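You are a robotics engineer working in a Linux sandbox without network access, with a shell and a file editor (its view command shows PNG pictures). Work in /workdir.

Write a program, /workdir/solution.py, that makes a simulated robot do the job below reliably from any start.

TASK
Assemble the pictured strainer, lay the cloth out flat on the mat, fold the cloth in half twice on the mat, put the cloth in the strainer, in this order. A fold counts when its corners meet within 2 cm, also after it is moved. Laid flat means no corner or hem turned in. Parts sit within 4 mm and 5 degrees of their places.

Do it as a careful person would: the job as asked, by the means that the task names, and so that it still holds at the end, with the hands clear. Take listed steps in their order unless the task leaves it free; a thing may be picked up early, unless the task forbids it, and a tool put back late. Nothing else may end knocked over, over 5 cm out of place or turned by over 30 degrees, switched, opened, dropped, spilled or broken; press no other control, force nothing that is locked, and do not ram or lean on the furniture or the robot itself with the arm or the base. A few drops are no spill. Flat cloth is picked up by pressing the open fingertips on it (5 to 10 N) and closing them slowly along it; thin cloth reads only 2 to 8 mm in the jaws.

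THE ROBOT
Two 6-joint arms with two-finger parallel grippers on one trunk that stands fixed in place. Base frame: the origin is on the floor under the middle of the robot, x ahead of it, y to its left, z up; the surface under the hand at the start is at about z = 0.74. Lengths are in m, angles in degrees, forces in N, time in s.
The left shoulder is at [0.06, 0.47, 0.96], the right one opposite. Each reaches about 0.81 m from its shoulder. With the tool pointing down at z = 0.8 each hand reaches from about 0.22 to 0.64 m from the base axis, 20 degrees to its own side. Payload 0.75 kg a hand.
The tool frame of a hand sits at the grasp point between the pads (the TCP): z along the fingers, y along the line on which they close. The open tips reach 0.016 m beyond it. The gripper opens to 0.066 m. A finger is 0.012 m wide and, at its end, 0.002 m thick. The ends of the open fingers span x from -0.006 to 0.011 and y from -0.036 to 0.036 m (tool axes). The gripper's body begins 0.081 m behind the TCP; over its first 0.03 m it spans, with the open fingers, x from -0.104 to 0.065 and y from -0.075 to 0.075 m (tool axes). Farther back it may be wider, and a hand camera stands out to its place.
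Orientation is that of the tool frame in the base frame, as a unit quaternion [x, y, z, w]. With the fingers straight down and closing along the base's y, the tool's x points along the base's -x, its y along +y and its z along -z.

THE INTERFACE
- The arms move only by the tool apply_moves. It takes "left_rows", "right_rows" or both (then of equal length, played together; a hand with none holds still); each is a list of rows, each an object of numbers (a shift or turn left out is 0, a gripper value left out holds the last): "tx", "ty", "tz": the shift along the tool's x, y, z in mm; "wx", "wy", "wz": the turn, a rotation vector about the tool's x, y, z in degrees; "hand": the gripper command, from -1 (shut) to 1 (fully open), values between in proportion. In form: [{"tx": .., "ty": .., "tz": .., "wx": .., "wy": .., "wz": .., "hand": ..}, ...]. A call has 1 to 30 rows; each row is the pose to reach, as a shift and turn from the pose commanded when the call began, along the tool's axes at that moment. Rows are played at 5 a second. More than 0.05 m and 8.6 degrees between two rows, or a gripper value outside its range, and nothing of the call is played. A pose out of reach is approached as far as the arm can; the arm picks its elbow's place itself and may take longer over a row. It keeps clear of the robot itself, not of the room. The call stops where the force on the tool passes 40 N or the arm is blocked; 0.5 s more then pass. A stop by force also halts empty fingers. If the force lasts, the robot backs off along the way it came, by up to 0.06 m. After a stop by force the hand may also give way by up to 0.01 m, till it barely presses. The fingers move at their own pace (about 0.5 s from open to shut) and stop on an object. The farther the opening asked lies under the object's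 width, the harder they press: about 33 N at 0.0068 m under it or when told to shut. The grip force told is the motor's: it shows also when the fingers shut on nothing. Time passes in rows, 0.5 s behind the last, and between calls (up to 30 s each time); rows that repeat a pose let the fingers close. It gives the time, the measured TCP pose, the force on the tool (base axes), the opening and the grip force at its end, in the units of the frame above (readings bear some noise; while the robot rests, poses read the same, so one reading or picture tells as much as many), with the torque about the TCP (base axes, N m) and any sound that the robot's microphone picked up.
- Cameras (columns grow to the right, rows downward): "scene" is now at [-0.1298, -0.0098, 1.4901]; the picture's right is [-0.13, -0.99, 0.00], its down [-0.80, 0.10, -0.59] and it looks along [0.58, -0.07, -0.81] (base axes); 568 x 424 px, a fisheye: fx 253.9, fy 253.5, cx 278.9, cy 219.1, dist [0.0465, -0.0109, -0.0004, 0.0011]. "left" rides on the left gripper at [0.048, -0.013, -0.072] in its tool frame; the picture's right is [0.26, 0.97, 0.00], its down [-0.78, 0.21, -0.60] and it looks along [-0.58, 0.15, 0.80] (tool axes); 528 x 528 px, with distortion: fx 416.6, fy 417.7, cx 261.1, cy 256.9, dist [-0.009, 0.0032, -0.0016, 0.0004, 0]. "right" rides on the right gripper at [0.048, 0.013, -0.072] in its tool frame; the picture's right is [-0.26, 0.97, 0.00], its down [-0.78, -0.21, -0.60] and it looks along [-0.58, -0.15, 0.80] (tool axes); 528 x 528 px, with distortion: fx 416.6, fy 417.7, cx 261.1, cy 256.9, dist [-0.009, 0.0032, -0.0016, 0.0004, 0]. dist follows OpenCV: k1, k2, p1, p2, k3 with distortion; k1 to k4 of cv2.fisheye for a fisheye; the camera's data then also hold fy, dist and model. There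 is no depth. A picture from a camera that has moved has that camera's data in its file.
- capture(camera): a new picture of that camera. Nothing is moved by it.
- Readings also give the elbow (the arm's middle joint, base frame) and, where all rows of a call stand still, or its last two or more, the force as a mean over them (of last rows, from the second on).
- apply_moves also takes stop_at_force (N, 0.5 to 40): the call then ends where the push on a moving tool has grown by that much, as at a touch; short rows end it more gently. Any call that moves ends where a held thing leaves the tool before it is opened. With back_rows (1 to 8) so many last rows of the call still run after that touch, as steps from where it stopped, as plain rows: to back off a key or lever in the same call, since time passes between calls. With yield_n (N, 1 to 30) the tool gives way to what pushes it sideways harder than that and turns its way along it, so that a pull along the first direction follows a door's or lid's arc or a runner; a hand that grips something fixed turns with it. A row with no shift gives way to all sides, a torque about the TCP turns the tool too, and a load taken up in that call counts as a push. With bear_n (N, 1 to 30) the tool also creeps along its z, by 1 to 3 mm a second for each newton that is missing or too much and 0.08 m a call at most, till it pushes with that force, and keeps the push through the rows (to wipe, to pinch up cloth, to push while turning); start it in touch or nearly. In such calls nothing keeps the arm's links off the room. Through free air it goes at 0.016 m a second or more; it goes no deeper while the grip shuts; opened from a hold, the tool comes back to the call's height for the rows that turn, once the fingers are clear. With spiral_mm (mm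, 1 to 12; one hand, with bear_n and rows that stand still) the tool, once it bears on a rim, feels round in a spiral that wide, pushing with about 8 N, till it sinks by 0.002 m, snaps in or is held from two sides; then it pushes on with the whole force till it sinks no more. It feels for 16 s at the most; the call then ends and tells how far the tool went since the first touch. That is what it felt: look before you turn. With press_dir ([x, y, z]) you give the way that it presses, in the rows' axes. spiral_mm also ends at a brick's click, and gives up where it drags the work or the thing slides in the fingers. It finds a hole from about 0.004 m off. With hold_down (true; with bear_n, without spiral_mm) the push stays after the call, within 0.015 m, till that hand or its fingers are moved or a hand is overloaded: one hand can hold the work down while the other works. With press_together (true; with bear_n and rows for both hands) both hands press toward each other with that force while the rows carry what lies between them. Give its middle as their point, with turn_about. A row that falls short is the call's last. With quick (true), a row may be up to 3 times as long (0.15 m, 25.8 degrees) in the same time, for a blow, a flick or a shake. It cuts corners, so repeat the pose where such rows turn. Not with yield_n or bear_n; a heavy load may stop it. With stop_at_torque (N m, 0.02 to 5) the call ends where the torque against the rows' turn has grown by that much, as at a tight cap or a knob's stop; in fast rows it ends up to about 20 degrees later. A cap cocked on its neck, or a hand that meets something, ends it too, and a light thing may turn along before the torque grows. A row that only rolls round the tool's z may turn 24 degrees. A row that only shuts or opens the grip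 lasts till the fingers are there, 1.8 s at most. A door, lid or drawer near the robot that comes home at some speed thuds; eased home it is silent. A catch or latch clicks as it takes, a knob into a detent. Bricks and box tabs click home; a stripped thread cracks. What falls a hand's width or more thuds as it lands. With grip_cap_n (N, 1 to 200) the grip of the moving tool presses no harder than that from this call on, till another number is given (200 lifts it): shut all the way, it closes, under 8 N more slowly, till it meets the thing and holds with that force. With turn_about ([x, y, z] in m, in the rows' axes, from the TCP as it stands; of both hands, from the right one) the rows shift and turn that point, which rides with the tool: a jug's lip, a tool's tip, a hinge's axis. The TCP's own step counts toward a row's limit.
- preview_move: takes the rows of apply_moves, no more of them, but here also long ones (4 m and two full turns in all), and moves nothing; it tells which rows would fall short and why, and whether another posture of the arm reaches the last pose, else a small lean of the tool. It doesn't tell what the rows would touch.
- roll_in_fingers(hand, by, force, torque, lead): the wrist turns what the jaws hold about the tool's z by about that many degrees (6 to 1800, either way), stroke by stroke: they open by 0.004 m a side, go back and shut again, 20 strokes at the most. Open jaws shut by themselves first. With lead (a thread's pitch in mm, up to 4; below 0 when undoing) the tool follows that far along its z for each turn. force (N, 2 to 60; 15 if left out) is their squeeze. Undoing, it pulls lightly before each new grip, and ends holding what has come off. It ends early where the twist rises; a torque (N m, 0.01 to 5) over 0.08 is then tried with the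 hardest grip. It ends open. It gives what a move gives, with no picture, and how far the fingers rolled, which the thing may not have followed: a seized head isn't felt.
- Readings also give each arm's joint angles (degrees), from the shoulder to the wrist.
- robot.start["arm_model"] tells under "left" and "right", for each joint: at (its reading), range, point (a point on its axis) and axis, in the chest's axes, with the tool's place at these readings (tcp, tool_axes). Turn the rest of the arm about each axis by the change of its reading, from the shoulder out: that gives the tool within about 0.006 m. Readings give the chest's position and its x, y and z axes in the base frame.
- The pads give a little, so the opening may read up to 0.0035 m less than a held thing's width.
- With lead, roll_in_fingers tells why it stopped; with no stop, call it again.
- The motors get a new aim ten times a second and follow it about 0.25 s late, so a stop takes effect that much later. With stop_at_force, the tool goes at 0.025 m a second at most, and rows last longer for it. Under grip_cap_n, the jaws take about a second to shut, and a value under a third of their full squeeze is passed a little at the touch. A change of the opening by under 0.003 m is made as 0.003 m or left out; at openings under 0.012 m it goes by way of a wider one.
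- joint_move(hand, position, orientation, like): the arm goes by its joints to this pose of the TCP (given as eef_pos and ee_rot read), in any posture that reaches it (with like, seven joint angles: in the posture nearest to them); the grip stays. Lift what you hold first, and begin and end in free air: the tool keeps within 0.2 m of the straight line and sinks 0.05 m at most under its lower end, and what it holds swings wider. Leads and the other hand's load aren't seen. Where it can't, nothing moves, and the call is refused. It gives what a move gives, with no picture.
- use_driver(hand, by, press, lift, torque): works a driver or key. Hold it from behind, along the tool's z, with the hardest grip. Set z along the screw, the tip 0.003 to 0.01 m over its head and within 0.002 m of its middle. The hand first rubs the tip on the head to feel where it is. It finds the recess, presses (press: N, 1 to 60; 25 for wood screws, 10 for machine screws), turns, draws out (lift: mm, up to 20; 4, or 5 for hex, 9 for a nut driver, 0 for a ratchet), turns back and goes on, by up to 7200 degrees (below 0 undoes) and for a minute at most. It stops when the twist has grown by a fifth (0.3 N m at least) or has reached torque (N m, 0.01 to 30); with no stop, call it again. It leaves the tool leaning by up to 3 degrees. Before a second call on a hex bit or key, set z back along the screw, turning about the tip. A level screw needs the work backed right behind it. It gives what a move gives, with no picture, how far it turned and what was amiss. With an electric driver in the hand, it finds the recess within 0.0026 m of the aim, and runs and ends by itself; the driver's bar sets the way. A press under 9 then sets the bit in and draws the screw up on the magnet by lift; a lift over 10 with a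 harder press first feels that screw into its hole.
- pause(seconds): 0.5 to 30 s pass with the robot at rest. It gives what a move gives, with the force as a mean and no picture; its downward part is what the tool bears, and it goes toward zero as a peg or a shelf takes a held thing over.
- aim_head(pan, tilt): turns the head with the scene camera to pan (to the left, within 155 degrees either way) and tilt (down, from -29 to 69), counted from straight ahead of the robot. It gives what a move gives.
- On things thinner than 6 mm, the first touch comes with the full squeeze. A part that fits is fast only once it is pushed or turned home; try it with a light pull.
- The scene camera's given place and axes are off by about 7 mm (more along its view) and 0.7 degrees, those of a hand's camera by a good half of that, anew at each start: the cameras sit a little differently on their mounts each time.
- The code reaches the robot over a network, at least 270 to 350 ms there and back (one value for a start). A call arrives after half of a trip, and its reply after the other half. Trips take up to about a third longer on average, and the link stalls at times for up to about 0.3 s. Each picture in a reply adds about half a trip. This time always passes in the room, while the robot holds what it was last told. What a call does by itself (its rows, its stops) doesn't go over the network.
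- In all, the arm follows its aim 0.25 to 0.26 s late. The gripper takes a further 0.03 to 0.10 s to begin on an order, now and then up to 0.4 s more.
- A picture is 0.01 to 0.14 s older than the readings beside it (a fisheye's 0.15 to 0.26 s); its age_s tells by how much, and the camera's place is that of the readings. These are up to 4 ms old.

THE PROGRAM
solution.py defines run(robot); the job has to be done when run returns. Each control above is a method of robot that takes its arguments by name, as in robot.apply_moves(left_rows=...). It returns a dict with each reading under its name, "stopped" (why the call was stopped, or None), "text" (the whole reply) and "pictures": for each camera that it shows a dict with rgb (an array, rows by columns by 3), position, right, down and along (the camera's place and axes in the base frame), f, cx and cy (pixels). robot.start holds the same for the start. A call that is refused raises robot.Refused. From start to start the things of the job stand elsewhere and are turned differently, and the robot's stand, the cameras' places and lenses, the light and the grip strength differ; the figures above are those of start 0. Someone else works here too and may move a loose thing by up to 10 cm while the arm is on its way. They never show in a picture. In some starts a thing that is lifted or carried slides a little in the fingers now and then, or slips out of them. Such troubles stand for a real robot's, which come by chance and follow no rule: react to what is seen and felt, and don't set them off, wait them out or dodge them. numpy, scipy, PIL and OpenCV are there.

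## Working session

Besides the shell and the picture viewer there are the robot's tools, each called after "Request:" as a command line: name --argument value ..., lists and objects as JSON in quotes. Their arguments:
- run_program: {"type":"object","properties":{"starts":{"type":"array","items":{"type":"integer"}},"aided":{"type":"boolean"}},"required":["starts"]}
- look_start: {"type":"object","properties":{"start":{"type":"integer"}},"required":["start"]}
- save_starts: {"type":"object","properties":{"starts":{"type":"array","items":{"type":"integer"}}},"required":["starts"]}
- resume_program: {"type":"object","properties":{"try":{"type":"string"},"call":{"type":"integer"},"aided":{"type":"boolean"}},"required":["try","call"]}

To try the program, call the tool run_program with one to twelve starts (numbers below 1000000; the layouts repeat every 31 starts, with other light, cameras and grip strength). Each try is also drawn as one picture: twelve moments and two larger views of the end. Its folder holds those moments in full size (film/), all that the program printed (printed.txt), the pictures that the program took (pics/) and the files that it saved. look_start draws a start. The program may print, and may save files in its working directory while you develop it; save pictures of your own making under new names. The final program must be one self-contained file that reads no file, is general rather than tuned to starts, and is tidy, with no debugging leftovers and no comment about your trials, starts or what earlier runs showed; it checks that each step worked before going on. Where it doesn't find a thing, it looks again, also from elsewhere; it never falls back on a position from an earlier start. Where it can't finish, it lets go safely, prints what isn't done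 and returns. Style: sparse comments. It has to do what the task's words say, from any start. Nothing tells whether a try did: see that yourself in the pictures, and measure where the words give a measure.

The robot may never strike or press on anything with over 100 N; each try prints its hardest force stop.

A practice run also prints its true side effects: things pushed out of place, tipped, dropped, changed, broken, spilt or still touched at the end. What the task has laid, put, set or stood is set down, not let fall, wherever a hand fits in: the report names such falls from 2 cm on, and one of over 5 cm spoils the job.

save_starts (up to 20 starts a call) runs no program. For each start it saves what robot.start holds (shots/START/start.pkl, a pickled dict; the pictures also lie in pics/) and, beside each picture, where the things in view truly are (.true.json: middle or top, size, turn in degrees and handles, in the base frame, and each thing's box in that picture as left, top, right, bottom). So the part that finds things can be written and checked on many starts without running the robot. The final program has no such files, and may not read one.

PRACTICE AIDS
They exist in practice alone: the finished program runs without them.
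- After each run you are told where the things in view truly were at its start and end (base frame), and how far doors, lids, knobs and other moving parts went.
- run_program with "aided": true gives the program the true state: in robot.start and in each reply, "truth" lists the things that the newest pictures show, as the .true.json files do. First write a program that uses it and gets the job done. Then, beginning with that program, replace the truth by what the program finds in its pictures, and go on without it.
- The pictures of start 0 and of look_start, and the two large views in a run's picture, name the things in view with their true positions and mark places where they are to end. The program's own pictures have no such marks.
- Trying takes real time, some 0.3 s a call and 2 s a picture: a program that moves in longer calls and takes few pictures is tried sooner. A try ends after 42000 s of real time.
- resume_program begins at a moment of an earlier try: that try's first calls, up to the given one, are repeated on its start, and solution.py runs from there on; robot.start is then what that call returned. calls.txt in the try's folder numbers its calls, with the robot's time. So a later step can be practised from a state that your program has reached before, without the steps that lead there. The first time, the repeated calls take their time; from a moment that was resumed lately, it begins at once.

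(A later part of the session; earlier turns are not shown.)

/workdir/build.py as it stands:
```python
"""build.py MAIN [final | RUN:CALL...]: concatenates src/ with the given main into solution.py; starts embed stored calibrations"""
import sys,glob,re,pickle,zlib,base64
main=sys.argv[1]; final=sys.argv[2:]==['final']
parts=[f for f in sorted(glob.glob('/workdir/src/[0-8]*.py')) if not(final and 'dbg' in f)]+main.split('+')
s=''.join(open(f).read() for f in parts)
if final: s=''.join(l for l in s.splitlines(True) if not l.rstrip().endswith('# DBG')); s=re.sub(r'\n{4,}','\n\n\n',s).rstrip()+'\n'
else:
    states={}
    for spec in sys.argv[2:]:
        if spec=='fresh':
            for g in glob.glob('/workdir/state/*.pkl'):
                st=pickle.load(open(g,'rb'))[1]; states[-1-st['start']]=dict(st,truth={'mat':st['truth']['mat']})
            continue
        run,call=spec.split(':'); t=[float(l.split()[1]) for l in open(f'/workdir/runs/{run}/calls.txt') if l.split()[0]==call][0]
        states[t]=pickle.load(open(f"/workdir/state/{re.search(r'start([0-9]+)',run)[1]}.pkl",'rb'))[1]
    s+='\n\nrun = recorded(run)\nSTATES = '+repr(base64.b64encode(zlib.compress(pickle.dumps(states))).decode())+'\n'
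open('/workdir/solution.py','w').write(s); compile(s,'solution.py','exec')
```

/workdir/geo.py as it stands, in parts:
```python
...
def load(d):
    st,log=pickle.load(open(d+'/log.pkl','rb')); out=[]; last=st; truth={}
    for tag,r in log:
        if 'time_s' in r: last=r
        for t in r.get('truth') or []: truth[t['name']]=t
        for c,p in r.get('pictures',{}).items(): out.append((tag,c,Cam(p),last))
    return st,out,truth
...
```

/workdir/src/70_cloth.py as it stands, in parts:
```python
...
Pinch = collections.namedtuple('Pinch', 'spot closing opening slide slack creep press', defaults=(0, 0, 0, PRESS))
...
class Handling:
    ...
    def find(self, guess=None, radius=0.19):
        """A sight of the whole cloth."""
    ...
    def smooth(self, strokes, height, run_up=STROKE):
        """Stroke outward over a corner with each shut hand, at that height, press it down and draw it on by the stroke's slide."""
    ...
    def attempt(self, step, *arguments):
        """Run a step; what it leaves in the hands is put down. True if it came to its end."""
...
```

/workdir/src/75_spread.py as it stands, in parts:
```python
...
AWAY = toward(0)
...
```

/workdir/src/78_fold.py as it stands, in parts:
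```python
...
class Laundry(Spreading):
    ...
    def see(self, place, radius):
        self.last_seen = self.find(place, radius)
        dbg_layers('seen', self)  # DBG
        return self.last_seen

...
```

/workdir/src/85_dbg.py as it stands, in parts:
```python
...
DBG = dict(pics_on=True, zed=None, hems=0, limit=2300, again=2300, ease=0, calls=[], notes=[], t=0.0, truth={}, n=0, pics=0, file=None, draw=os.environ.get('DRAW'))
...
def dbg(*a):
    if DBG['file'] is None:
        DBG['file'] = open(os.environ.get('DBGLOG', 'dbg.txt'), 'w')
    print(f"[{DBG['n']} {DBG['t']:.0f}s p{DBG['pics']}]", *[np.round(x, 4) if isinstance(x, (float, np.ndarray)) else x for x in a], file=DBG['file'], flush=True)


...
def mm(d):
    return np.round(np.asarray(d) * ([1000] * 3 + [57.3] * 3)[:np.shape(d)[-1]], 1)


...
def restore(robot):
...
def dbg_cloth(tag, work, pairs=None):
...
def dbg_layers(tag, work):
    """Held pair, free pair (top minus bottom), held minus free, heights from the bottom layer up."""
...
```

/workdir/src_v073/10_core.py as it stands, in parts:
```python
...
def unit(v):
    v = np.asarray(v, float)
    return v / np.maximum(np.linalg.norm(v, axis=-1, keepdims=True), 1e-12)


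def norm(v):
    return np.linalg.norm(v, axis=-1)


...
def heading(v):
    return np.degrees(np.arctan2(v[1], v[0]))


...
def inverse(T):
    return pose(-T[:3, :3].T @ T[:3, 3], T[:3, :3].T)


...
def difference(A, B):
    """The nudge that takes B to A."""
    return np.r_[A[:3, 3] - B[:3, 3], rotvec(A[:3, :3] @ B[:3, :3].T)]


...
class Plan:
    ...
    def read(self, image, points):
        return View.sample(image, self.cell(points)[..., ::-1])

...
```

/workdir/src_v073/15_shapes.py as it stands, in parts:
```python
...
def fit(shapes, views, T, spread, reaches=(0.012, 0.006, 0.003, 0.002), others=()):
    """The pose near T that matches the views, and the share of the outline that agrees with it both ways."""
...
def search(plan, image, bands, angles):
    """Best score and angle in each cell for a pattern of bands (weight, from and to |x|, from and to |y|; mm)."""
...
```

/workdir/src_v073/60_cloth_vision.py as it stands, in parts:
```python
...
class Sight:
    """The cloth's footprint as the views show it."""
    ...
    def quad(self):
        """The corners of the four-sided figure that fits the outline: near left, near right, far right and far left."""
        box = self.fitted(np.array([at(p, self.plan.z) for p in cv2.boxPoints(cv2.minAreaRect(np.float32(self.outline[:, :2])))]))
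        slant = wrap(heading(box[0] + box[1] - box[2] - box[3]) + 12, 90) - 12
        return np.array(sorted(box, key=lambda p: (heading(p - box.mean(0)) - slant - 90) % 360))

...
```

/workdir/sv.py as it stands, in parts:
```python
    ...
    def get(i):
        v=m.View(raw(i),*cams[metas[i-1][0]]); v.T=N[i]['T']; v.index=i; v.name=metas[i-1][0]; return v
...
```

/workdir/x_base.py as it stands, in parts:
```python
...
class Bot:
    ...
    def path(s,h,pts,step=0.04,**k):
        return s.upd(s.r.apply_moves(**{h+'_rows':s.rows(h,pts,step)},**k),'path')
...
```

View /workdir/v/a.png

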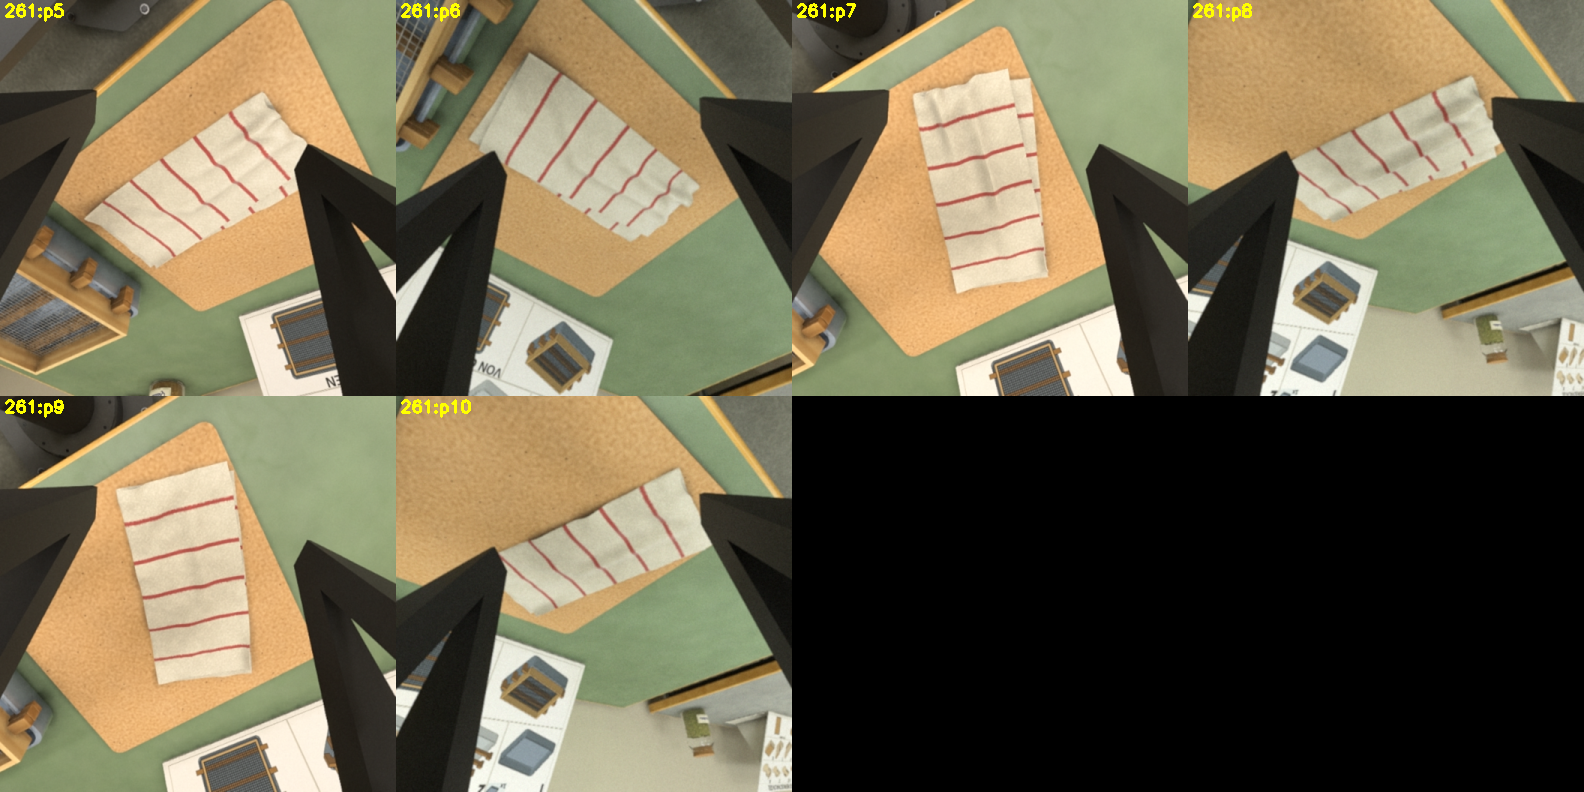

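```bash
cd /workdir && cat > exp/t1.py <<'E'


def diagonal(w, quad, corner, pull, press=4):
    tip, fold = quad[corner], quad[(corner + 2) % 4]
    out, along = unit(tip - quad[corner ^ 1]), unit(quad[3 - corner] - tip)
    way = unit(-along + out * 0.15)
    return w.smooth({w.rig.left: Pinch(tip + along * 0.035 - out * 0.018 + way * pull, heading(way), 0, pull, slack=90, press=press),
                     w.rig.right: Pinch(fold - along * 0.02 + out * 0.014, heading(out), 0, slack=90, press=8)}, 0.012, 0)


def run(robot):
    rig, mat, sieve = restore(robot)
    w = Laundry(rig, mat, sieve)
    DBG.update(limit=robot.start['time_s'] + 330)
    sight = w.find(w.place)
    strip = w.place - AWAY * 0.03
    w.attempt(w.fold_once, sight, strip)
    sight = w.see(strip, 0.17)
    w.attempt(w.turn_strip, sight)
    sight = w.see(w.strip_place, 0.17)
    dbg_cloth('taut', w)
    w.attempt(w.tauten, sight.quad(), 0)
    dbg_layers('TAUT', w); dbg_cloth('taut', w)
    for press in (4, 1.5):
        w.attempt(diagonal, w, sight.quad(), 3, 0.016, press)
        dbg_layers('DIAG', w); dbg_cloth('taut', w)
        sight = w.see(w.strip_place, 0.17)
E
python3 build.py exp/t1.py 074_start261:617
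```

```text
(no output)
```

Request:
resume_program --try "074_start261" --call 617 --aided true

```text
start 261: the program ran to its end; ended at 1367 s after 85 calls; force stops 0; side effects: none; picture: runs/076_start261/film.png
truly, at the start (base frame, m): bearer rail middle [0.658, -0.268, 0.757], turned -90.0 degrees; bearer rail middle [0.561, -0.333, 0.757], turned -94.0 degrees; bearer rail middle [0.731, -0.298, 0.757], turned -85.0 degrees; strainer middle [0.388, 0.343, 0.758], turned -87.0 degrees; cloth middle [0.601, 0.318, 0.76], its own corners [[0.666, 0.401, 0.741], [0.634, 0.313, 0.741], [0.578, 0.258, 0.741], [0.609, 0.375, 0.766]], 25% lying open; mat top [0.453, 0.05, 0.744], turned 90.0 degrees; strain sieve top [0.388, 0.343, 0.751], turned -87.0 degrees
truly, at the end (base frame, m): bearer rail middle [0.323, -0.275, 0.791], turned -90.0 degrees; bearer rail middle [0.473, -0.276, 0.791], turned -90.0 degrees; bearer rail middle [0.398, -0.274, 0.791], turned -90.0 degrees; strainer middle [0.397, -0.274, 0.809], turned -90.0 degrees; cloth middle [0.455, 0.117, 0.746], its own corners [[0.346, 0.216, 0.746], [0.601, 0.137, 0.758], [0.613, 0.134, 0.745], [0.358, 0.216, 0.745]], 49% lying open; mat top [0.453, 0.05, 0.744], turned 90.0 degrees; strain sieve top [0.397, -0.274, 0.802], turned -90.0 degrees; stoneware dish middle [0.398, -0.275, 0.765], turned -90.0 degrees
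```

```bash
cd /workdir; grep -E "Z |pressed|pinched|taut |spread|folded|TROUBLE|STOPPED|STEP|^\[.*\] \(array" runs/076_start261/dbg.txt | grep -v "Z D " | cut -c1-290
```

```text
[11 1220s p4] STEP fold_once
[17 1234s p4] pressed [('left', array([ 1.1, -0.1,  1.3, -0.1, -0.1,  0.1]), [-0.5, -0.5, 11.6], array([-0., -1.,  0.]), 0), ('right', array([-0.6,  0.8,  1.3, -0. , -0.2,  0.5]), [-2.7, -2.0, 12.3], array([-0., -1.,  0.]), 0)]
[18 1237s p4] pinched [('left', 0.0023, array([0.8, 1.2, 1.5])), ('right', 0.0023, array([-1.4,  0.5,  1.6]))] [40, 40]
[21 1244s p4] Z lifted held [-5, 16, 22] free [11, 18, 5] h-f [-4, 275, 12] h [237, 123] z [34, 39, 59, 37] most 293 [2.3, 2.3]
[28 1258s p6] Z seen held [-23, 12, 1] free [-3, 17, 12] h-f [-9, 275, -7] h [190, 124] z [3, 15, 2, 1] most 290 [65.7, 66.1]
[28 1258s p6] STEP turn_strip
[45 1293s p8] Z seen held [-19, -17, 1] free [-18, 2, 12] h-f [-262, 74, -7] h [52, 164] z [3, 15, 2, 1] most 288 [65.7, 65.7]
[45 1293s p8] taut open 0.52 top 0.76 [[323, 155, 2], [585, 91, 15], [603, 89, 3], [342, 173, 1]] sides [270  22 274  26]
[45 1293s p8] STEP tauten
[53 1311s p8] pressed [('left', array([ 0.7, -0.3,  0.3, -0.1, -0.3, -0. ]), [-1.8, 0.8, 8.2], array([-0.8,  0.2,  0.5]), 32), ('right', array([ 0.7,  1.9,  3.6,  1.3,  1.4, -1.4]), [1.2, -3.0, 15.8], array([-0.9, -0.1, -0.5]), 27)]
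[54 1313s p8] pinched [('left', 0.0, array([3.1, 1.4, 0.7])), ('right', 0.0, array([-1.6,  2.4,  3.5]))] [0, 0]
[55 1315s p8] Z TAUT held [-12, -1, 1] free [-16, 2, 13] h-f [-262, 83, -7] h [51, 171] z [2, 15, 2, 1] most 288 [0.0, 0.0]
[55 1315s p8] taut open 0.52 top 0.76 [[326, 170, 2], [586, 89, 15], [602, 87, 2], [338, 171, 1]] sides [273  21 278  12]
[55 1315s p8] STEP diagonal
[63 1330s p8] pressed [('left', array([ 1.2, -0.5,  2.7, -0.4, -0.4, -0. ]), [4.0, -2.4, 9.3], array([-0.1,  1. , -0.2]), 11), ('right', array([ 1.6,  1.7,  2.7,  1.4,  1. , -1. ]), [1.4, 1.3, 10.7], array([-0.9, -0.2, -0.3]), 19)]
[64 1332s p8] pinched [('left', 0.0, array([ 0.2, -0.1,  2.8])), ('right', 0.0, array([0.5, 0.2, 2.9]))] [0, 0]
[65 1334s p8] Z DIAG held [-12, 0, 1] free [-13, 3, 14] h-f [-259, 79, -6] h [68, 168] z [1, 15, 2, 1] most 283 [0.0, 0.0]
[65 1334s p8] taut open 0.49 top 0.76 [[343, 168, 2], [601, 90, 15], [614, 87, 1], [355, 168, 1]] sides [270  19 272  12]
[69 1338s p10] Z seen held [-12, 0, 1] free [-13, 3, 14] h-f [-259, 79, -6] h [68, 168] z [1, 15, 2, 1] most 283 [66.1, 65.7]
[69 1338s p10] STEP diagonal
[79 1357s p10] pressed [('left', array([ 4.5, -1. ,  3.4, -0.3, -0.9, -0. ]), [0.8, -0.2, 2.5], array([-0.1,  1. , -0.3]), 15), ('right', array([ 1.5,  2.1,  3.6,  1.6,  1.8, -1.4]), [0.8, -4.2, 14.3], array([-0.9, -0.1, -0.5]), 27)]
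[80 1359s p10] pinched [('left', 0.0, array([ 0.3, -2.4,  3. ])), ('right', 0.0, array([-0.1,  1. ,  3.9]))] [0, 0]
[81 1361s p10] Z DIAG held [-12, 0, 1] free [-12, 3, 13] h-f [-255, 79, -6] h [73, 166] z [1, 14, 2, 1] most 279 [0.0, 0.0]
[81 1361s p10] taut open 0.49 top 0.76 [[348, 166, 2], [603, 88, 14], [615, 85, 1], [360, 166, 1]] sides [267  18 268  12]
[85 1366s p12] Z seen held [-12, 0, 1] free [-12, 3, 13] h-f [-255, 79, -6] h [73, 166] z [1, 14, 2, 1] most 279 [65.7, 66.1]
```

```bash
cd /workdir && cat an99.py; python3 an99.py 069 070 072 073 074 | cut -c1-200
```

```text
import sys,glob,re,pickle,os,numpy as np
from an62 import num
np.set_printoptions(suppress=True,precision=0,linewidth=250,formatter={'float':lambda x:'%3.0f'%x})
rows=[]
for d in sorted(glob.glob('runs/0[67][0-9]_start*')):
    if not os.path.exists(d+'/log.pkl'): continue
    L=open(d+'/dbg.txt').read().split('\n'); notes=None
    for i,l in enumerate(L):
        if 'Z lifted held' in l:
            notes=notes or pickle.load(open(d+'/log.pkl','rb'))[2]
            mat=[n for n in notes if n[0]=='cal'][0][2]['mat']
            pl=[x for x in L[:i] if '] pinched' in x][-1]; k=int(pl[1:].split()[0]); ml=[x for x in L[:i] if '] marked' in x][-1]
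            c=np.array(eval(re.search(r'(\[\[.*\]\])',ml)[1]),float); c[:,1]+=mat[1,3]*1000
            P={n[2]['arm']:n[2] for n in notes if n[0]=='play' and n[1]<=k}
            z=num(re.search(r' z (.*) most',l)[1]); w=num(l.split('most')[1])[1:]
            o=np.argsort(-c[:,1]); out=[]
            for a,ids,(top,low),ww in (('left',o[:2],(z[2],z[3]),w[0]),('right',o[2:],(z[1],z[0]),w[1])):
                T=P[a]['T']; tip=(T[:3,3]+T[:3,2]*.016)*1000; n,f=c[ids[np.argsort(c[ids,0])]]; u=(f-n)[:2]/np.linalg.norm((f-n)[:2])
                off=(tip-(n+f)/2)[:2]@u; ins=abs(np.cross(np.r_[u,0],tip-n)[2])
                rows.append((top-low,d[5:],a,off,ins,top,low,ww,n[2],f[2],np.linalg.norm((f-n)[:2])))
rows.sort()
for r in rows[:6]+rows[-22:]: print('%3.0f %s %-5s off %3.0f inset %2.0f top %2.0f low %2.0f w %.1f zn %2.0f zf %2.0f len %3.0f'%r)
A=np.array([[r[0],*r[3:]] for r in rows]); print(len(A),np.median(A,0),A.std(0)); print(np.corrcoef(A.T)[0]*100)
 -9 074_start261 left  off   7 inset 21 top 48 low 57 w 2.3 zn  6 zf 10 len 271
 -8 072_start227 left  off   2 inset 23 top 38 low 46 w 2.2 zn  1 zf  4 len 272
 -6 062_start187 right off  -1 inset 25 top 31 low 37 w 2.0 zn  4 zf  1 len 274
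 -6 073_start253 right off  -2 inset 25 top 37 low 43 w 2.1 zn 10 zf  8 len 265
 -6 074_start258 right off   3 inset 23 top 35 low 41 w 1.9 zn  1 zf  1 len 274
 -5 061_start156 left  off   0 inset 23 top 34 low 39 w 1.8 zn  1 zf  1 len 275
 11 062_start162 left  off   4 inset 17 top 48 low 37 w 2.3 zn  8 zf 16 len 264
 11 062_start162 right off   1 inset 19 top 45 low 34 w 2.3 zn  1 zf 16 len 270
 11 062_start170 right off   3 inset 23 top 51 low 40 w 2.3 zn  1 zf 14 len 266
 12 062_start187 right off   6 inset 22 top 46 low 34 w 2.2 zn  9 zf  4 len 269
 12 073_start248 left  off  14 inset 23 top 49 low 37 w 2.0 zn  1 zf 15 len 263
 14 065_start195 left  off  10 inset 11 top 48 low 34 w 2.2 zn  4 zf  1 len 261
 14 074_start256 right off  -1 inset 24 top 54 low 40 w 2.1 zn  1 zf  1 len 272
 16 070_start221 left  off   6 inset 24 top 60 low 44 w 2.3 zn  5 zf 12 len 271
 16 074_start255 left  off   6 inset 22 top 55 low 39 w 2.3 zn  2 zf 15 len 270
 17 060_start127 left  off   8 inset 23 top 52 low 35 w 2.2 zn  2 zf 14 len 258
 19 074_start261 left  off   4 inset 25 top 55 low 36 w 2.3 zn  1 zf  1 len 274
 21 069_start199 left  off   5 inset 19 top 59 low 38 w 2.3 zn  3 zf 11 len 271
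 21 074_start261 right off   4 inset 29 top 56 low 35 w 2.3 zn  7 zf 10 len 268
 22 061_start156 right off  10 inset 22 top 58 low 36 w 1.9 zn  7 zf 19 len 255
 22 072_start230 right off   3 inset 25 top 62 low 40 w 2.2 zn  1 zf  9 len 273
 22 076_start261 left  off   3 inset 23 top 59 low 37 w 2.3 zn  1 zf  1 len 274
 23 074_start261 left  off   4 inset 24 top 61 low 38 w 2.3 zn  7 zf 11 len 268
 24 075_start261 left  off   2 inset 23 top 59 low 35 w 2.3 zn  1 zf  1 len 274
 27 070_start231 right off   6 inset 21 top 51 low 24 w 2.2 zn  9 zf  7 len 272
 29 065_start189 right off   7 inset 17 top 53 low 24 w 2.2 zn  1 zf  9 len 269
 29 073_start248 left  off   7 inset 22 top 49 low 20 w 2.0 zn 12 zf  8 len 272
 33 060_start136 left  off   4 inset 23 top 70 low 37 w 2.5 zn 13 zf  5 len 269
164 [  3   3  23  38  36   2   2   9 272] [  7   3   2   7   4   0   3   5   4]
[100  47 -12  83 -34  25  19  29 -32]
```

```bash
cd /workdir && cat > an101.py <<'E'
import sys,glob,re,pickle,os,numpy as np
rows=[]
for d in sorted(glob.glob('runs/0[67][0-9]_start*')):
    if not os.path.exists(d+'/log.pkl'): continue
    L=open(d+'/dbg.txt').read().split('\n'); notes=None
    for i,l in enumerate(L):
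        if 'Z lifted held' in l:
            nx=[x for x in L[i:] if 'Z seen held' in x]
            if not nx: continue
            notes=notes or pickle.load(open(d+'/log.pkl','rb'))[2]
            mat=[n for n in notes if n[0]=='cal'][0][2]['mat']
            pl=[x for x in L[:i] if '] pinched' in x][-1]; k=int(pl[1:].split()[0]); ml=[x for x in L[:i] if '] marked' in x][-1]
            c=np.array(eval(re.search(r'(\[\[.*\]\])',ml)[1]),float); c[:,1]+=mat[1,3]*1000
            P={n[2]['arm']:n[2] for n in notes if n[0]=='play' and n[1]<=k}
            o=np.argsort(-c[:,1]); nl,fl=c[o[:2][np.argsort(c[o[:2],0])]]; nr,fr=c[o[2:][np.argsort(c[o[2:],0])]]
            tl,tr=[(P[a]['T'][:3,3]+P[a]['T'][:3,2]*.016)*1000 for a in ('left','right')]
            u=(tl-tr)[:2]; u/=np.linalg.norm(u)
            pred=[(fl-nl)[:2]@u,(fr-nr)[:2]@u]
            dd=np.linalg.norm((fl-nr)[:2])-np.linalg.norm((fr-nl)[:2])
            g=lambda x:[np.array(eval(v)) for v in re.search(r'held (\[.*?\]) free (\[.*?\])',x).groups()]
            h,f=g(l); H,F=g(nx[0])
            rows.append((d[5:],mat[1,3],dd,*pred,h[1],f[1],H[1],F[1],H[0],F[0]))
rows.sort(key=lambda r:r[7]+r[8])
for r in rows[:10]+rows[-14:]: print('%s my %5.2f diag %3.0f pred %3.0f %3.0f hang %3.0f %3.0f laid %3.0f %3.0f  x %3.0f %3.0f'%r)
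A=np.array([[r[2],(r[3]+r[4])/2,(r[5]+r[6])/2,(r[7]+r[8])/2] for r in rows]); print(len(A),np.median(A,0),A.std(0)); print(np.corrcoef(A.T).round(2))
E
python3 an101.py
```

```text
074_start261 my  0.05 diag  -1 pred   2   1 hang -15 -21 laid -18 -23  x  -1 -22
070_start231 my  0.05 diag -16 pred  -9  -7 hang -23 -17 laid -21 -18  x  -7 -21
065_start189 my -0.05 diag  -4 pred  -1 -17 hang -10 -23 laid -12 -24  x   4 -27
065_start195 my  0.00 diag -33 pred -29  -6 hang -24  -5 laid -24  -4  x -14  -3
062_start162 my -0.05 diag  -8 pred  -2  -1 hang -13 -16 laid  -6 -15  x  -7  13
072_start229 my  0.05 diag  -8 pred  -6  -3 hang  -7 -12 laid  -8 -10  x   2   1
061_start157 my  0.05 diag  -4 pred -12  -3 hang -10  -2 laid -11  -2  x   3 -10
074_start256 my -0.05 diag   3 pred  11   7 hang  -3 -10 laid  -4  -9  x   3 -18
065_start188 my  0.05 diag  -4 pred -13  -4 hang -10  -6 laid  -8  -4  x   6  -3
073_start253 my -0.05 diag -10 pred   4  -6 hang   0  -4 laid   0 -12  x  -2  10
061_start156 my  0.10 diag  18 pred   2   8 hang   0  11 laid   3   9  x   1 -16
062_start170 my  0.00 diag  11 pred   8   8 hang   6   7 laid   6   6  x  -1  -6
061_start155 my -0.05 diag  13 pred   1  12 hang   0  13 laid   2  14  x  -1  -5
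062_start187 my  0.10 diag   9 pred  -2   8 hang   4  11 laid   5  13  x   0  -6
074_start258 my -0.05 diag  10 pred   5   9 hang   5   6 laid   8  11  x   5  13
062_start168 my  0.05 diag  13 pred   3  14 hang   7  16 laid   5  16  x  -3 -10
070_start221 my  0.05 diag   2 pred   4   4 hang   9   9 laid  11  10  x -22  -2
074_start261 my  0.05 diag  14 pred   8  11 hang  12  13 laid   9  13  x -16  -2
060_start130 my -0.04 diag  15 pred  10   1 hang  15   6 laid  15   8  x   7  -1
074_start261 my  0.05 diag   9 pred   7   8 hang  17  12 laid  11  14  x -20  -1
076_start261 my  0.05 diag  14 pred  10  13 hang  16  18 laid  12  17  x -23  -3
075_start261 my  0.05 diag  14 pred   8  11 hang  14  15 laid  14  16  x -26  -2
073_start248 my -0.05 diag   5 pred  12  11 hang  21  16 laid  18  14  x -23   5
060_start136 my  0.05 diag  12 pred  10   9 hang  19  19 laid  15  19  x -34  -7
82 [-1.38675102  0.22338249 -1.         -1.25      ] [8.93249203 5.57806345 7.55710217 7.14394782]
[[1.   0.83 0.73 0.71]
 [0.83 1.   0.78 0.76]
 [0.73 0.78 1.   0.96]
 [0.71 0.76 0.96 1.  ]]
```

```bash
cd /workdir && cat replay.py | head -60; cat an94.py | head -30; cat src/30_calibration.py; grep -n "^def fit" -A45 src/15_shapes.py; grep -n "def look" -A22 src/20_arm.py | head -60
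```

```text
"""replay.py RUN_DIR [draw]: runs solution.py on the logged replies of a try"""
import sys,os,pickle,glob,cv2,numpy as np,runpy,shutil
class End(BaseException): pass
class Fake:
    class Refused(Exception): pass
    def __init__(s,d):
        s.start,s.calls,s.notes=pickle.load(open(d+'/log.pkl','rb')); s.i=0
        s.pics=[f for f in sorted(glob.glob(d+'/pics/*.png'),key=lambda f:int(os.path.basename(f).split('_')[0])) if not os.path.basename(f).startswith('000_')]
        n=sum(len(c[2]['pictures']) for c in s.calls if not isinstance(c[2],str)); s.pics=s.pics[len(s.pics)-n:]; s.k=0
    def __getattr__(s,name):
        def call(**k):
            if s.i>=len(s.calls) or s.calls[s.i][0]!=name: raise End(f'replay ends at call {s.i}')
            r=s.calls[s.i][2]; s.i+=1
            if isinstance(r,str): raise s.Refused(r)
            r=dict(r); r['pictures']={c:dict(p) for c,p in r['pictures'].items()}
            for c,p in r['pictures'].items():
                assert c in s.pics[s.k]; p['rgb']=cv2.imread(s.pics[s.k])[...,::-1].copy(); s.k+=1
            return r
        return call
def module(path='/workdir/solution.py'):
    os.environ.setdefault('DBGLOG','/tmp/dbg.txt')
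    import importlib.util
    sp=importlib.util.spec_from_file_location('sol',path); m=importlib.util.module_from_spec(sp); sp.loader.exec_module(m); return m
if __name__=='__main__':
    if len(sys.argv)>2:
        shutil.rmtree('/workdir/draw',ignore_errors=True); os.makedirs('/workdir/draw'); os.environ['DRAW']='/workdir/draw'
    try: module().run(Fake(sys.argv[1]))
    except End as e: print(e)
import sv,sys,re,glob,cv2,numpy as np,pickle,os
m=sv.m; m.dbg=lambda *a:None; m.dbg_sight=lambda s:None
out=pickle.load(open('set/close.pkl','rb')) if os.path.exists('set/close.pkl') else {}
for run in sys.argv[1:]:
  for d in sorted(glob.glob(f'runs/{run}*' if 'start' in run else f'runs/{run}_start*')):
    L=open(d+'/dbg.txt').read().split('\n'); E=[l for l in L if '] in sieve' in l]
    if not E or not os.path.exists(d+'/log.pkl'): continue
    mat,get,S=sv.load(d[5:])
    for e in E:
        p=int(re.search(r' p(\d+)\]',e)[1]); s=[s for s in S if s[0]<=p][-1]
        if p==s[0] or s[3] is None: continue
        q=m.Sight([get(j) for j in s[1]],s[2],mat).quad()
        vs=[get(j) for j in range(s[0]+1,p+1)]
        out[d[5:].replace('_start',':')+f':{p}']=([dict(raw=v.raw,T=v.T,f=v.f,c=v.c,dist=v.dist,hidden=v.hidden,fisheye=False,bal=v.rgb.sum((0,1))/v.raw.sum((0,1))) for v in vs],q,np.array(s[3]))
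pickle.dump(out,open('set/close.pkl','wb')); print(len(out))


# ---------------------------------------------------------------- calibration on the mat

ON_TABLE = [0.02, 0.02, 1e-5, 1e-5, 1e-5, 0.1]
MAT = Shape([[(-175, -175, -4), (175, 175, 0)]], woodiness, lambda p: np.abs(p[:, :2]).min(1) < 155, spacing=10)
MAT_OFF_SIEVE = Shape(MAT.boxes * 1000, woodiness, lambda p: (np.abs(p[:, :2]).min(1) < 155) & (p[:, 1] < 140), spacing=10)
MAT_HALF = 0.175
MAT_COLOUR = np.exp([0.24, 0.0, -0.44])
# Point looked at (from the mat's middle, y toward the arm), yaw from the arm's bearing, lean, sideways lean, distance.
CALIBRATION_VIEWS = [(-0.02, 0.03, 0, 5, 0, 0.42), (-0.10, 0.10, -50, -15, 10, 0.30), (0.04, 0.08, 45, 0, -15, 0.30),
                     (-0.06, 0.02, 10, 25, 0, 0.24), (-0.08, 0.08, 95, -10, -20, 0.32), (0.03, 0.10, -90, -10, 22, 0.28),
                     (-0.10, 0.11, 0, -28, 0, 0.24), (0.00, 0.02, -35, 12, 25, 0.34)]


def mat_in(view):
    plan = Plan([0.5, 0, MAT_TOP], 0.4, 0.7, 0.005)
    bands = [(1, 0, 170, 0, 170), (-0.4, 182, 205, 0, 170), (-0.4, 0, 170, 182, 205)]
    return best_pose(plan, *search(plan, hull(plan, [view], woodiness), bands, range(-42, 45, 3)), MAT_TOP)


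def find_mat(rig):
    for tilt in (45, 52, 38):
        rig.take(rig.robot.aim_head(pan=0, tilt=tilt))
        view = rig.look()
        T, score = mat_in(view)
        dbg('mat', score, T[:3, 3], heading(T[:, 0]))  # DBG
        if score > 0.45:
            return T, view
    raise Failed('the mat was not found')


def white_balance(views, mat):
    plan = Plan(mat[:3, 3], 0.13, 0.13, 0.01)
    colours = np.concatenate([rgb[seen] for rgb, seen in (plan.map(view, view.raw) for view in views)])
    colours = colours[(colours.max(1) < 245) & (colours.min(1) > 40)]
    if len(colours) < 50:
        return np.ones(3)
    return np.clip(MAT_COLOUR / np.median(colours / colours[:, 1:2], 0), 0.85, 1.15)


def cork_matches(views, mat, span):
    """Pairs of rays, from two views each, that meet the same spot of the mat's grain."""
    plan, half = Plan(mat[:3, 3], 0.19, 0.19, 0.0008), 20
    grain, clear, detail = [], [], []
    for view in views:
        grey, wood, seen = plan.map(view, view.raw[..., 1:].mean(2), woodiness(view))
        detail.append((view.eye[2] - MAT_TOP) / norm(plan.points - view.eye) ** 2)
        good = seen & (blur(wood, 2) > 0.3) & (detail[-1] > 1.2)
        grain.append((blur(grey, 1.2) - blur(grey, 5)) * good)
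        clear.append(cv2.erode(good.astype(np.uint8), np.ones((2 * half + 7,) * 2)))
    spots = [[] for _ in views]
    pairs = []
    for i, j in itertools.product(range(62, plan.shape[0] - 61, 35), repeat=2):
        seen = [k for k in range(len(views)) if clear[k][i, j]]
        if len(seen) < 2:
            continue
        first = max(seen, key=lambda k: detail[k][i, j])
        patch = grain[first][i - half:i + half + 1, j - half:j + half + 1]
        spots[first].append((i, j))
        for k in set(seen) - {first}:
            wide = half + span
            score = cv2.matchTemplate(grain[k][i - wide:i + wide + 1, j - wide:j + wide + 1], patch, cv2.TM_CCOEFF_NORMED)
            a, b = np.unravel_index(np.argmax(score), score.shape)
            if score[a, b] > 0.45 and 0 < min(a, b) and max(a, b) < 2 * span:
                fine = [(s[0] - s[2]) / (2 * (s[0] - 2 * s[1] + s[2]) - 1e-9) for s in (score[a - 1:a + 2, b], score[a, b - 1:b + 2])]
                spots[k].append((i + a - span + fine[0], j + b - span + fine[1]))
                pairs.append([(first, len(spots[first]) - 1), (k, len(spots[k]) - 1)])
    rays = [view.own_rays(view.project(plan.place(s))) if s else np.zeros((0, 3)) for view, s in zip(views, spots)]
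    offsets = np.cumsum([0] + [len(s) for s in spots])
    return rays, np.array([[offsets[k] + n for k, n in pair] for pair in pairs], int).reshape(-1, 2)


def calibrate(rig):
    """Find the errors of both arms and all cameras from pictures of the mat. Returns the mat's pose."""
    rig.park()
    mat, scene = find_mat(rig)
    rig.scene_balance = white_balance([scene], mat)
    views = []
    for arm in rig.arms:
        own = []
        for dx, dy, yaw, lean, sideways, distance in CALIBRATION_VIEWS:
            for inward in np.arange(0, 0.2, 0.02):
                target = mat[:3, 3] + [dx, dy * arm.side, 0]
                target -= toward(arm.bearing(target)) * inward
                look = arm.bearing(target) + yaw * arm.side
                R = turn(toward(look) * np.radians(-sideways * arm.side)) @ tool_down(look, lean)
                T = arm.viewpoint(target, R, distance)
                if arm.reach(T, margin=6) is not None:
                    rig.travel({arm: T})
                    own.append(rig.look(arm))
                    break
        rig.park(arm)
        brightest = np.sort([blur(view.raw.max(2), 1) for view in own], 0)[-2]
        arm.fingers = cv2.dilate(cv2.morphologyEx((brightest < 105).astype(np.uint8), cv2.MORPH_OPEN, disc(4)), disc(4)) > 0
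        arm.balance = white_balance(own, mat)
        for view in own:
            view.hidden = arm.fingers
            view.develop(arm.balance)
        views += own
    scene.develop(rig.scene_balance)

    def use(x):
        for arm, errors in zip(rig.arms, (x[:18], x[18:36])):
            arm.set_errors(errors * ERROR_SPREAD)
        for view in views:
            view.T = view.arm.tool(view.q) @ view.arm.mount
        rig.scene_error = x[36:42] * np.r_[[0.006] * 3, [0.01] * 3]
        scene.T = nudged(scene.given, rig.scene_error)
        return nudged(mat, np.r_[x[42:44] * 0.03, 0, 0, 0, x[44] * 0.05])

    def residuals(x):
        S = use(x)
        r = [misfit(view, S, edges) / 2 for view, edges in zip(views + [scene], outlines)]
        if len(pairs):
            spots = np.concatenate([view.land(own, MAT_TOP) for view, own in zip(views, rays)])
            r.append((spots[pairs[:, 0]] - spots[pairs[:, 1]])[:, :2].ravel() / 0.0008)
        return np.concatenate(r)

    x = np.zeros(45)
    x = x + DBG.get('x0', 0)  # DBG
    for coarse in (MAT_OFF_SIEVE, MAT, MAT_OFF_SIEVE, MAT):
        pairs = []
        for reach, span, scale in ((0.06, 0, 15), (0.04, 0, 6), (0.025, 0, 3), (0.012, 0, 2),
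                                   (0.006, 24, 2), (0.004, 16, 1), (0.003, 6, 0.4)):
            S = use(x)
            outlines = [(MAT if span else coarse).edges(view, S, reach, innermost=True) for view in views + [scene]]
            if span:
                rays, pairs = cork_matches(views, S, span)
            x = least_squares(residuals, x, scale, 3)
            dbg('calib', reach, len(pairs), np.median(np.abs(residuals(x))), np.percentile(np.abs(residuals(x)), 90))  # DBG
        if np.percentile(np.abs(residuals(x)), 90) < 1.2:
            break
    if np.median(np.abs(residuals(x))) > 0.6:
        raise Failed('the arms could not be calibrated on the mat')
    dbg('errors', x, use(x)[:3, 3])  # DBG
    return use(x)

80:def fit(shapes, views, T, spread, reaches=(0.012, 0.006, 0.003, 0.002), others=()):
81-    """The pose near T that matches the views, and the share of the outline that agrees with it both ways."""
82-    spread, x = np.asarray(spread, float), np.zeros(6)
83-    pairs = list(itertools.product(shapes, views))
84-
85-    def residuals(x):
86-        S = nudged(T, x * spread)
87-        return np.concatenate([misfit(view, S, edges) for (_, view), edges in zip(pairs, seen)]) / 1.5
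88-
89-    for reach in reaches:
90-        seen = [shape.edges(view, nudged(T, x * spread), reach, others) for shape, view in pairs]
91-        x = least_squares(residuals, x, max(0.5, reach * 250), 3)
92-    sought, found = (np.concatenate([edges[k] for edges in seen]) for k in (3, 4))
93-    found = found[np.abs(residuals(x)) < 1]
94-    agree = min((found == way).sum() / max(6, (sought == way).sum()) for way in (False, True))
95-    dbg_fit(pairs, nudged(T, x * spread), seen, agree)  # DBG
96-    return nudged(T, x * spread), agree
97-
98-
99-def search(plan, image, bands, angles):
100-    """Best score and angle in each cell for a pattern of bands (weight, from and to |x|, from and to |y|; mm)."""
101-    size = int(np.hypot(max(b[2] for b in bands), max(b[4] for b in bands)) / 1000 / plan.step) + 1
102-    grid = np.stack(np.mgrid[-size:size + 1, -size:size + 1], -1) * plan.step * 1000
103-    scores = []
104-    for angle in angles:
105-        x, y = np.abs(grid @ spin(angle)[:2, :2]).transpose(2, 0, 1)
106-        masks = [(x >= x0) & (x <= x1) & (y >= y0) & (y <= y1) for _, x0, x1, y0, y1 in bands]
107-        kernel = sum(band[0] * mask / mask.sum() for band, mask in zip(bands, masks))
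108-        scores.append(cv2.filter2D(np.float32(image), -1, np.float32(kernel), borderType=cv2.BORDER_CONSTANT))
109-    return np.max(scores, 0), np.asarray(angles)[np.argmax(scores, 0)]
110-
111-
112-def best_pose(plan, score, angle, z=TABLE):
113-    cell = np.unravel_index(np.argmax(score), score.shape)
114-    return pose(at(plan.place(cell), z), spin(angle[cell])), score[cell]
115-
116-
117-def hull(plan, views, feature, alike=()):
118-    """The least of a feature over the views that see each cell with none of the like things in their line of sight."""
119-    least = np.full(plan.shape, np.inf)
120-    for view in views:
121-        value, seen = plan.map(view, feature(view))
122-        for shape, T in alike:
123-            check = seen & (value > 0.1)
124-            seen[check] = np.isinf(shape.depth(T, view.eye, plan.points[check]))
125-        least[seen] = np.minimum(least, value)[seen]
177:    def look(self, arm=None):
178-        """A picture of the arm's hand camera, or of the scene camera."""
179-        name = arm.name if arm else 'scene'
180-        picture = self.robot.capture(camera=name)['pictures'][name]
181-        if arm is None:
182-            view = View(picture, self.scene_balance)
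183-            view.T = nudged(view.given, self.scene_error)
184-        else:
185-            view = View(picture, arm.balance, arm.fingers)
186-            q = arm.solve(view.given @ inverse(arm.given_mount), arm.q)
187-            view.q = arm.q = arm.q if q is None else q
188-            view.T = arm.tool() @ arm.mount
189-        view.arm = arm
190-        dbg_view(view)  # DBG
191-        return view
192-
193-    def rise(self, arm, height, width=None):
194-        """Straight up, drawing in toward the shoulder if the arm would not reach."""
195-        T = arm.tool(arm.goal)
196-        for inward in np.arange(0, 0.2, 0.01):
197-            goal = arm.drawn_in(shifted(T, UP * height), inward)
198-            if arm.reach(goal, arm.goal) is not None:
199-                return self.move(arm, goal, step=0.025, width=width)
--
209:    def look_at(self, arm, target, yaw, lean, distance, pixel_row=-0.1):
210-        """A list with the picture from that vantage, if there is one."""
211-        T = self.vantage(arm, target, yaw, lean, distance, pixel_row)
212-        if T is None:
213-            return []
214-        self.go({arm: T})
215-        return [self.look(arm)]
216-
217-    def rest(self, seconds):
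218-        self.take(self.robot.pause(seconds=seconds))
219-
220-    def sync(self, arm, q):
221-        """Go to q by a joint move, after which the commanded pose is known."""
222-        arm.way, arm.bias = np.sign(q - arm.q), np.zeros(6)
223-        aim = arm.command(q, np.zeros(3))
224-        T = arm.chain(aim)[0]
225-        with contextlib.suppress(self.robot.Refused):
226-            self.take(self.robot.joint_move(hand=arm.name, position=T[:3, 3].tolist(),
227-                                            orientation=Rotation.from_matrix(T[:3, :3]).as_quat().tolist(),
228-                                            like=np.insert(np.degrees(aim), 2, 0.0).tolist()))
229-            arm.goal, arm.aim, arm.lost = q, aim, False
230-
231-    def play(self, paths, widths=None, forces=None, **options):
```

```bash
cd /workdir && cat sv.py | head -30; python3 build.py src/90_main.py; cat > an102.py <<'E'
import sv,sys,glob,re,pickle,os,numpy as np
m=sv.m; m.dbg=lambda *a:None; m.dbg_sight=lambda s:None
rows=[]
for d in sorted(glob.glob('runs/0[67][0-9]_start*'))[int(sys.argv[1])::2]:
    if not os.path.exists(d+'/log.pkl'): continue
    L=open(d+'/dbg.txt').read().split('\n'); S=None
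    for i,l in enumerate(L):
        if 'Z lifted held' in l:
            nx=[x for x in L[i:] if 'Z seen held' in x]
            if not nx: continue
            if S is None: mat,get,S=sv.load(d[5:]); notes=pickle.load(open(d+'/log.pkl','rb'))[2]
            pl=[x for x in L[:i] if '] pinched' in x][-1]; k=int(pl[1:].split()[0]); ml=[x for x in L[:i] if '] marked' in x][-1]
            c=np.array(eval(re.search(r'(\[\[.*\]\])',ml)[1]),float); c[:,1]+=mat[1,3]*1000
            P={n[2]['arm']:n[2] for n in notes if n[0]=='play' and n[1]<=k}
            o=np.argsort(-c[:,1]); nl,fl=c[o[:2][np.argsort(c[o[:2],0])]]; nr,fr=c[o[2:][np.argsort(c[o[2:],0])]]
            tips=[(P[a]['T'][:3,3]+P[a]['T'][:3,2]*.016)*1000 for a in ('left','right')]
            g=lambda x:[np.array(eval(v)) for v in re.search(r'held (\[.*?\]) free (\[.*?\])',x).groups()]
            p=int(re.search(r' p(\d+)\]',ml)[1]); ss=[s for s in S if s[0]<=p]
            if not ss: continue
            s=ss[-1]
            try: vs=[get(j) for j in s[1]]
            except Exception as e: continue
            q=m.Sight(vs,s[2],mat).quad()
            ag=[]
            for v in vs:
                T,a=m.fit([m.MAT],[v],mat,np.r_[.003,.003,.003,np.radians([1,1,.5])],(0.006,0.003,0.002))
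                ag.append((round(a,2),m.mm(m.difference(T,mat))))
                v.T=mat@m.inverse(T)@v.T
            q2=m.Sight(vs,s[2],mat).quad()
            rows.append(dict(name=d[5:],p=p,my=mat[1,3],true=np.array([nl,nr,fr,fl]),tips=np.array(tips),hang=g(l),laid=g(nx[0]),q=q*1000,q2=q2*1000,ag=ag))
pickle.dump(rows,open(f'set/shear{sys.argv[1]}.pkl','wb')); print(len(rows))
E
(timeout 560 python3 an102.py 0 & DBGLOG=/tmp/dbg2.txt timeout 560 python3 an102.py 1; wait) 2>&1 | tail
```

```text
"""Offline access to the Sights of a run: sights(run) -> list of (pic index, views, centre, true corners)"""
import replay,pickle,numpy as np,cv2,sys,os
from pv import pics
m=replay.module()
def load(run):
    start,calls,notes=pickle.load(open(f'/workdir/runs/{run}/log.pkl','rb'))
    P=pics(run); metas=[(c,p) for call in calls if not isinstance(call[2],str) for c,p in call[2]['pictures'].items()]
    N={k['index']:k for t,n,k in notes if t=='view'}
    def raw(i):
        p=dict(metas[i-1][1]); p['rgb']=cv2.imread(P[i-1])[...,::-1].copy(); return p
    cache=f'/workdir/runs/{run}/cal.pkl'
    for t,n,k in notes:
        if t=='cal': pickle.dump((k['mat'],k['cams'],k['true_mat']),open(cache,'wb'))
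    if not os.path.exists(cache):
        dbg=m.dbg; m.dbg=lambda *a:None; m.DBG['pics']=0
        rec=m.Recorder(replay.Fake('/workdir/runs/'+run)); rig=m.Rig(rec); mat=m.calibrate(rig); m.dbg=dbg
        pickle.dump((mat,{a.name:(a.balance,a.fingers) for a in rig.arms}|{'scene':(rig.scene_balance,None)},np.array(m.truth('mat')[0]['top']) if m.truth('mat') else None),open(cache,'wb'))
    mat,cams,true_mat=pickle.load(open(cache,'rb'))
    def get(i):
        v=m.View(raw(i),*cams[metas[i-1][0]]); v.T=N[i]['T']; v.index=i; v.name=metas[i-1][0]; return v
    out=[]
    for t,n,k in notes:
        if t=='sight':
            c=m.apply(mat,np.array(k['cloth'][0]['own_corners'])-true_mat) if k['cloth'] else None
            out.append((k['views'][-1] if k['views'] else 0,k['views'],k['centre'],c))
    return mat,get,out
def mosaic(views,plan):
    best=np.zeros(plan.shape); im=np.zeros(plan.shape+(3,),np.float32)
    for v in views:
        rgb,dark,seen=plan.map(v,v.rgb,v.dark); q=seen*(dark<0.5)*(v.eye[2]-plan.z)/m.norm(plan.points-v.eye)**2
41
41
```

```bash
cd /workdir && cat > an103.py <<'E'
import pickle,numpy as np
np.set_printoptions(suppress=True,precision=2,linewidth=200)
R=sum((pickle.load(open(f'set/shear{i}.pkl','rb')) for i in (0,1)),[])
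N=np.linalg.norm
def shear(q):
    q=q[:,:2]; u=q[0]+q[3]-q[1]-q[2]; u/=N(u); return (q[2]+q[3]-q[0]-q[1])@u/2
A=[]
for r in R:
    lat=(r['laid'][0][1]+r['laid'][1][1])/2
    t=r['true']; u=(r['tips'][0]-r['tips'][1])[:2]; u/=N(u)
    pr=lambda q:(q[2]+q[3]-q[0]-q[1])[:2]@u/2
    A.append((lat,shear(t),shear(r['q']),shear(r['q2']),pr(t),pr(r['q']),pr(r['q2'])))
A=np.array(A); print(np.median(A,0),A.std(0)); print(np.corrcoef(A.T))
for i in list(np.argsort(A[:,0])[:6])+list(np.argsort(A[:,0])[-12:]): print(R[i]['name'],R[i]['p'],A[i].round(0),R[i]['true'][:,2],[a[0] for a in R[i]['ag']])
E=[[(r[k][i,:2]-r['true'][i,:2]) for k in ('q','q2')] for r in R for i in range(4) if r['true'][i,2]<=2]
print(np.median(np.abs(E),0)*1.48)
E
python3 an103.py
```

```text
[-1.25 -0.98 -0.12  0.01  0.22 -0.01  0.  ] [7.14 6.29 2.31 2.41 5.58 3.88 3.89]
[[1.   0.71 0.37 0.38 0.76 0.56 0.58]
 [0.71 1.   0.5  0.51 0.84 0.64 0.65]
 [0.37 0.5  1.   0.95 0.55 0.59 0.58]
 [0.38 0.51 0.95 1.   0.56 0.55 0.58]
 [0.76 0.84 0.55 0.56 1.   0.84 0.86]
 [0.56 0.64 0.59 0.55 0.84 1.   0.99]
 [0.58 0.65 0.58 0.58 0.86 0.99 1.  ]]
074_start261 153 [-20.  -1.   3.   2.   2.   4.   4.] [ 6.  7. 10. 10.] [np.float64(1.0), np.float64(1.0)]
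070_start231 94 [-20. -11.   1.   1.  -8.  -1.  -2.] [ 1.  9.  7. 15.] [np.float64(1.0), np.float64(1.0)]
065_start189 85 [-18.  -3.   1.   1.  -9.  -5.  -5.] [5. 1. 9. 9.] [np.float64(1.0), np.float64(1.0)]
065_start195 84 [-14. -23.  -4.  -5. -18.  -6.  -8.] [ 4.  7. 10.  1.] [np.float64(1.0), np.float64(1.0)]
062_start162 108 [-10.  -5.  -2.  -0.  -2.  -1.   1.] [ 8.  9.  5. 16.] [np.float64(1.0), np.float64(1.0)]
072_start229 72 [-9. -6. -5. -5. -5. -3. -4.] [ 3.  1. 11.  5.] [np.float64(1.0), np.float64(1.0)]
061_start155 79 [8. 9. 3. 3. 6. 2. 2.] [1. 1. 9. 7.] [np.float64(1.0), np.float64(1.0)]
062_start187 84 [9. 6. 2. 1. 3. 0. 0.] [ 1.  9.  4. 11.] [np.float64(1.0), np.float64(1.0)]
074_start258 86 [10.  7.  3.  4.  7.  5.  5.] [3. 1. 5. 6.] [np.float64(0.96), np.float64(1.0)]
070_start221 71 [10.  1.  0.  0.  4.  4.  4.] [ 5.  1. 11. 12.] [np.float64(1.0), np.float64(1.0)]
062_start168 100 [10.  9.  2.  2.  9.  3.  4.] [ 1.  4.  9. 15.] [np.float64(1.0), np.float64(1.0)]
074_start261 118 [11. 10.  1.  1. 10.  7.  6.] [ 1.  1. 11.  1.] [np.float64(1.0), np.float64(1.0)]
060_start130 72 [12. 10.  2.  2.  6. -0. -0.] [ 1.  5. 10. 14.] [np.float64(1.0), np.float64(1.0)]
074_start261 136 [12.  6.  2.  4.  8.  5.  6.] [ 7.  5. 11. 11.] [np.float64(1.0), np.float64(1.0)]
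076_start261 4 [14. 10. -0.  0. 12.  9.  9.] [ 1.  1. 11.  1.] [np.float64(1.0), np.float64(1.0)]
075_start261 4 [15. 10. -1.  0. 10.  6.  7.] [ 1.  1. 11.  1.] [np.float64(1.0), np.float64(1.0)]
073_start248 74 [16.  3. -3. -3. 11.  6.  6.] [12.  1.  3.  8.] [np.float64(1.0), np.float64(1.0)]
060_start136 66 [17.  9.  1.  0. 10.  8.  8.] [13.  4. 14.  5.] [np.float64(1.0), np.float64(1.0)]
[[1.8  2.37]
 [2.04 2.01]]
```

```bash
cd /workdir && cat >> an103.py <<'E'
print('-----')
B=[]
for r in R:
    q=r['q'][:,:2]; t=r['tips'][:,:2]; u=(t[0]-t[1])/N(t[0]-t[1]); n=np.array([u[1],-u[0]])
    dl=(t[0]-(q[0]+q[3])/2)@n; dr=(t[1]-(q[1]+q[2])/2)@n
    H,F=r['laid']; B.append((H[0],F[0],(H[1]+F[1])/2,dl,dr,shear(r['q']),N(q[3]-q[0])-277,N(q[2]-q[1])-277,1))
B=np.array(B,float); print(np.median(B,0),B.std(0))
def rob(X,y):
    w=np.ones(len(y))
    for _ in range(30):
        c=np.linalg.lstsq(X*w[:,None],y*w,rcond=None)[0]; r=y-X@c; w=1/np.sqrt(np.maximum(np.abs(r)/4,1))
    return c,np.median(np.abs(r))*1.48,r.std(),np.median(np.abs(y-np.median(y)))*1.48
for k in range(3): print(k,*rob(B[:,3:],B[:,k]))
E
python3 an103.py | sed -n '/-----/,$p'
```

```text
-----
[-1.5  -1.   -1.25  0.49 -0.31 -0.12  0.01  0.62  1.  ] [8.34 7.46 7.14 2.96 2.46 2.31 2.47 3.35 0.  ]
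0 [-0.5  -0.22 -0.22 -0.13 -0.1  -1.69] 5.257689925686458 7.866251651130634 5.18
1 [ 0.15  0.21 -0.29  0.31 -0.08 -1.2 ] 3.327418373218505 7.50975575297499 4.4399999999999995
2 [ 0.8  -1.01  1.34 -0.22 -0.43 -0.01] 3.7657617335998683 5.764683021637549 5.55
```

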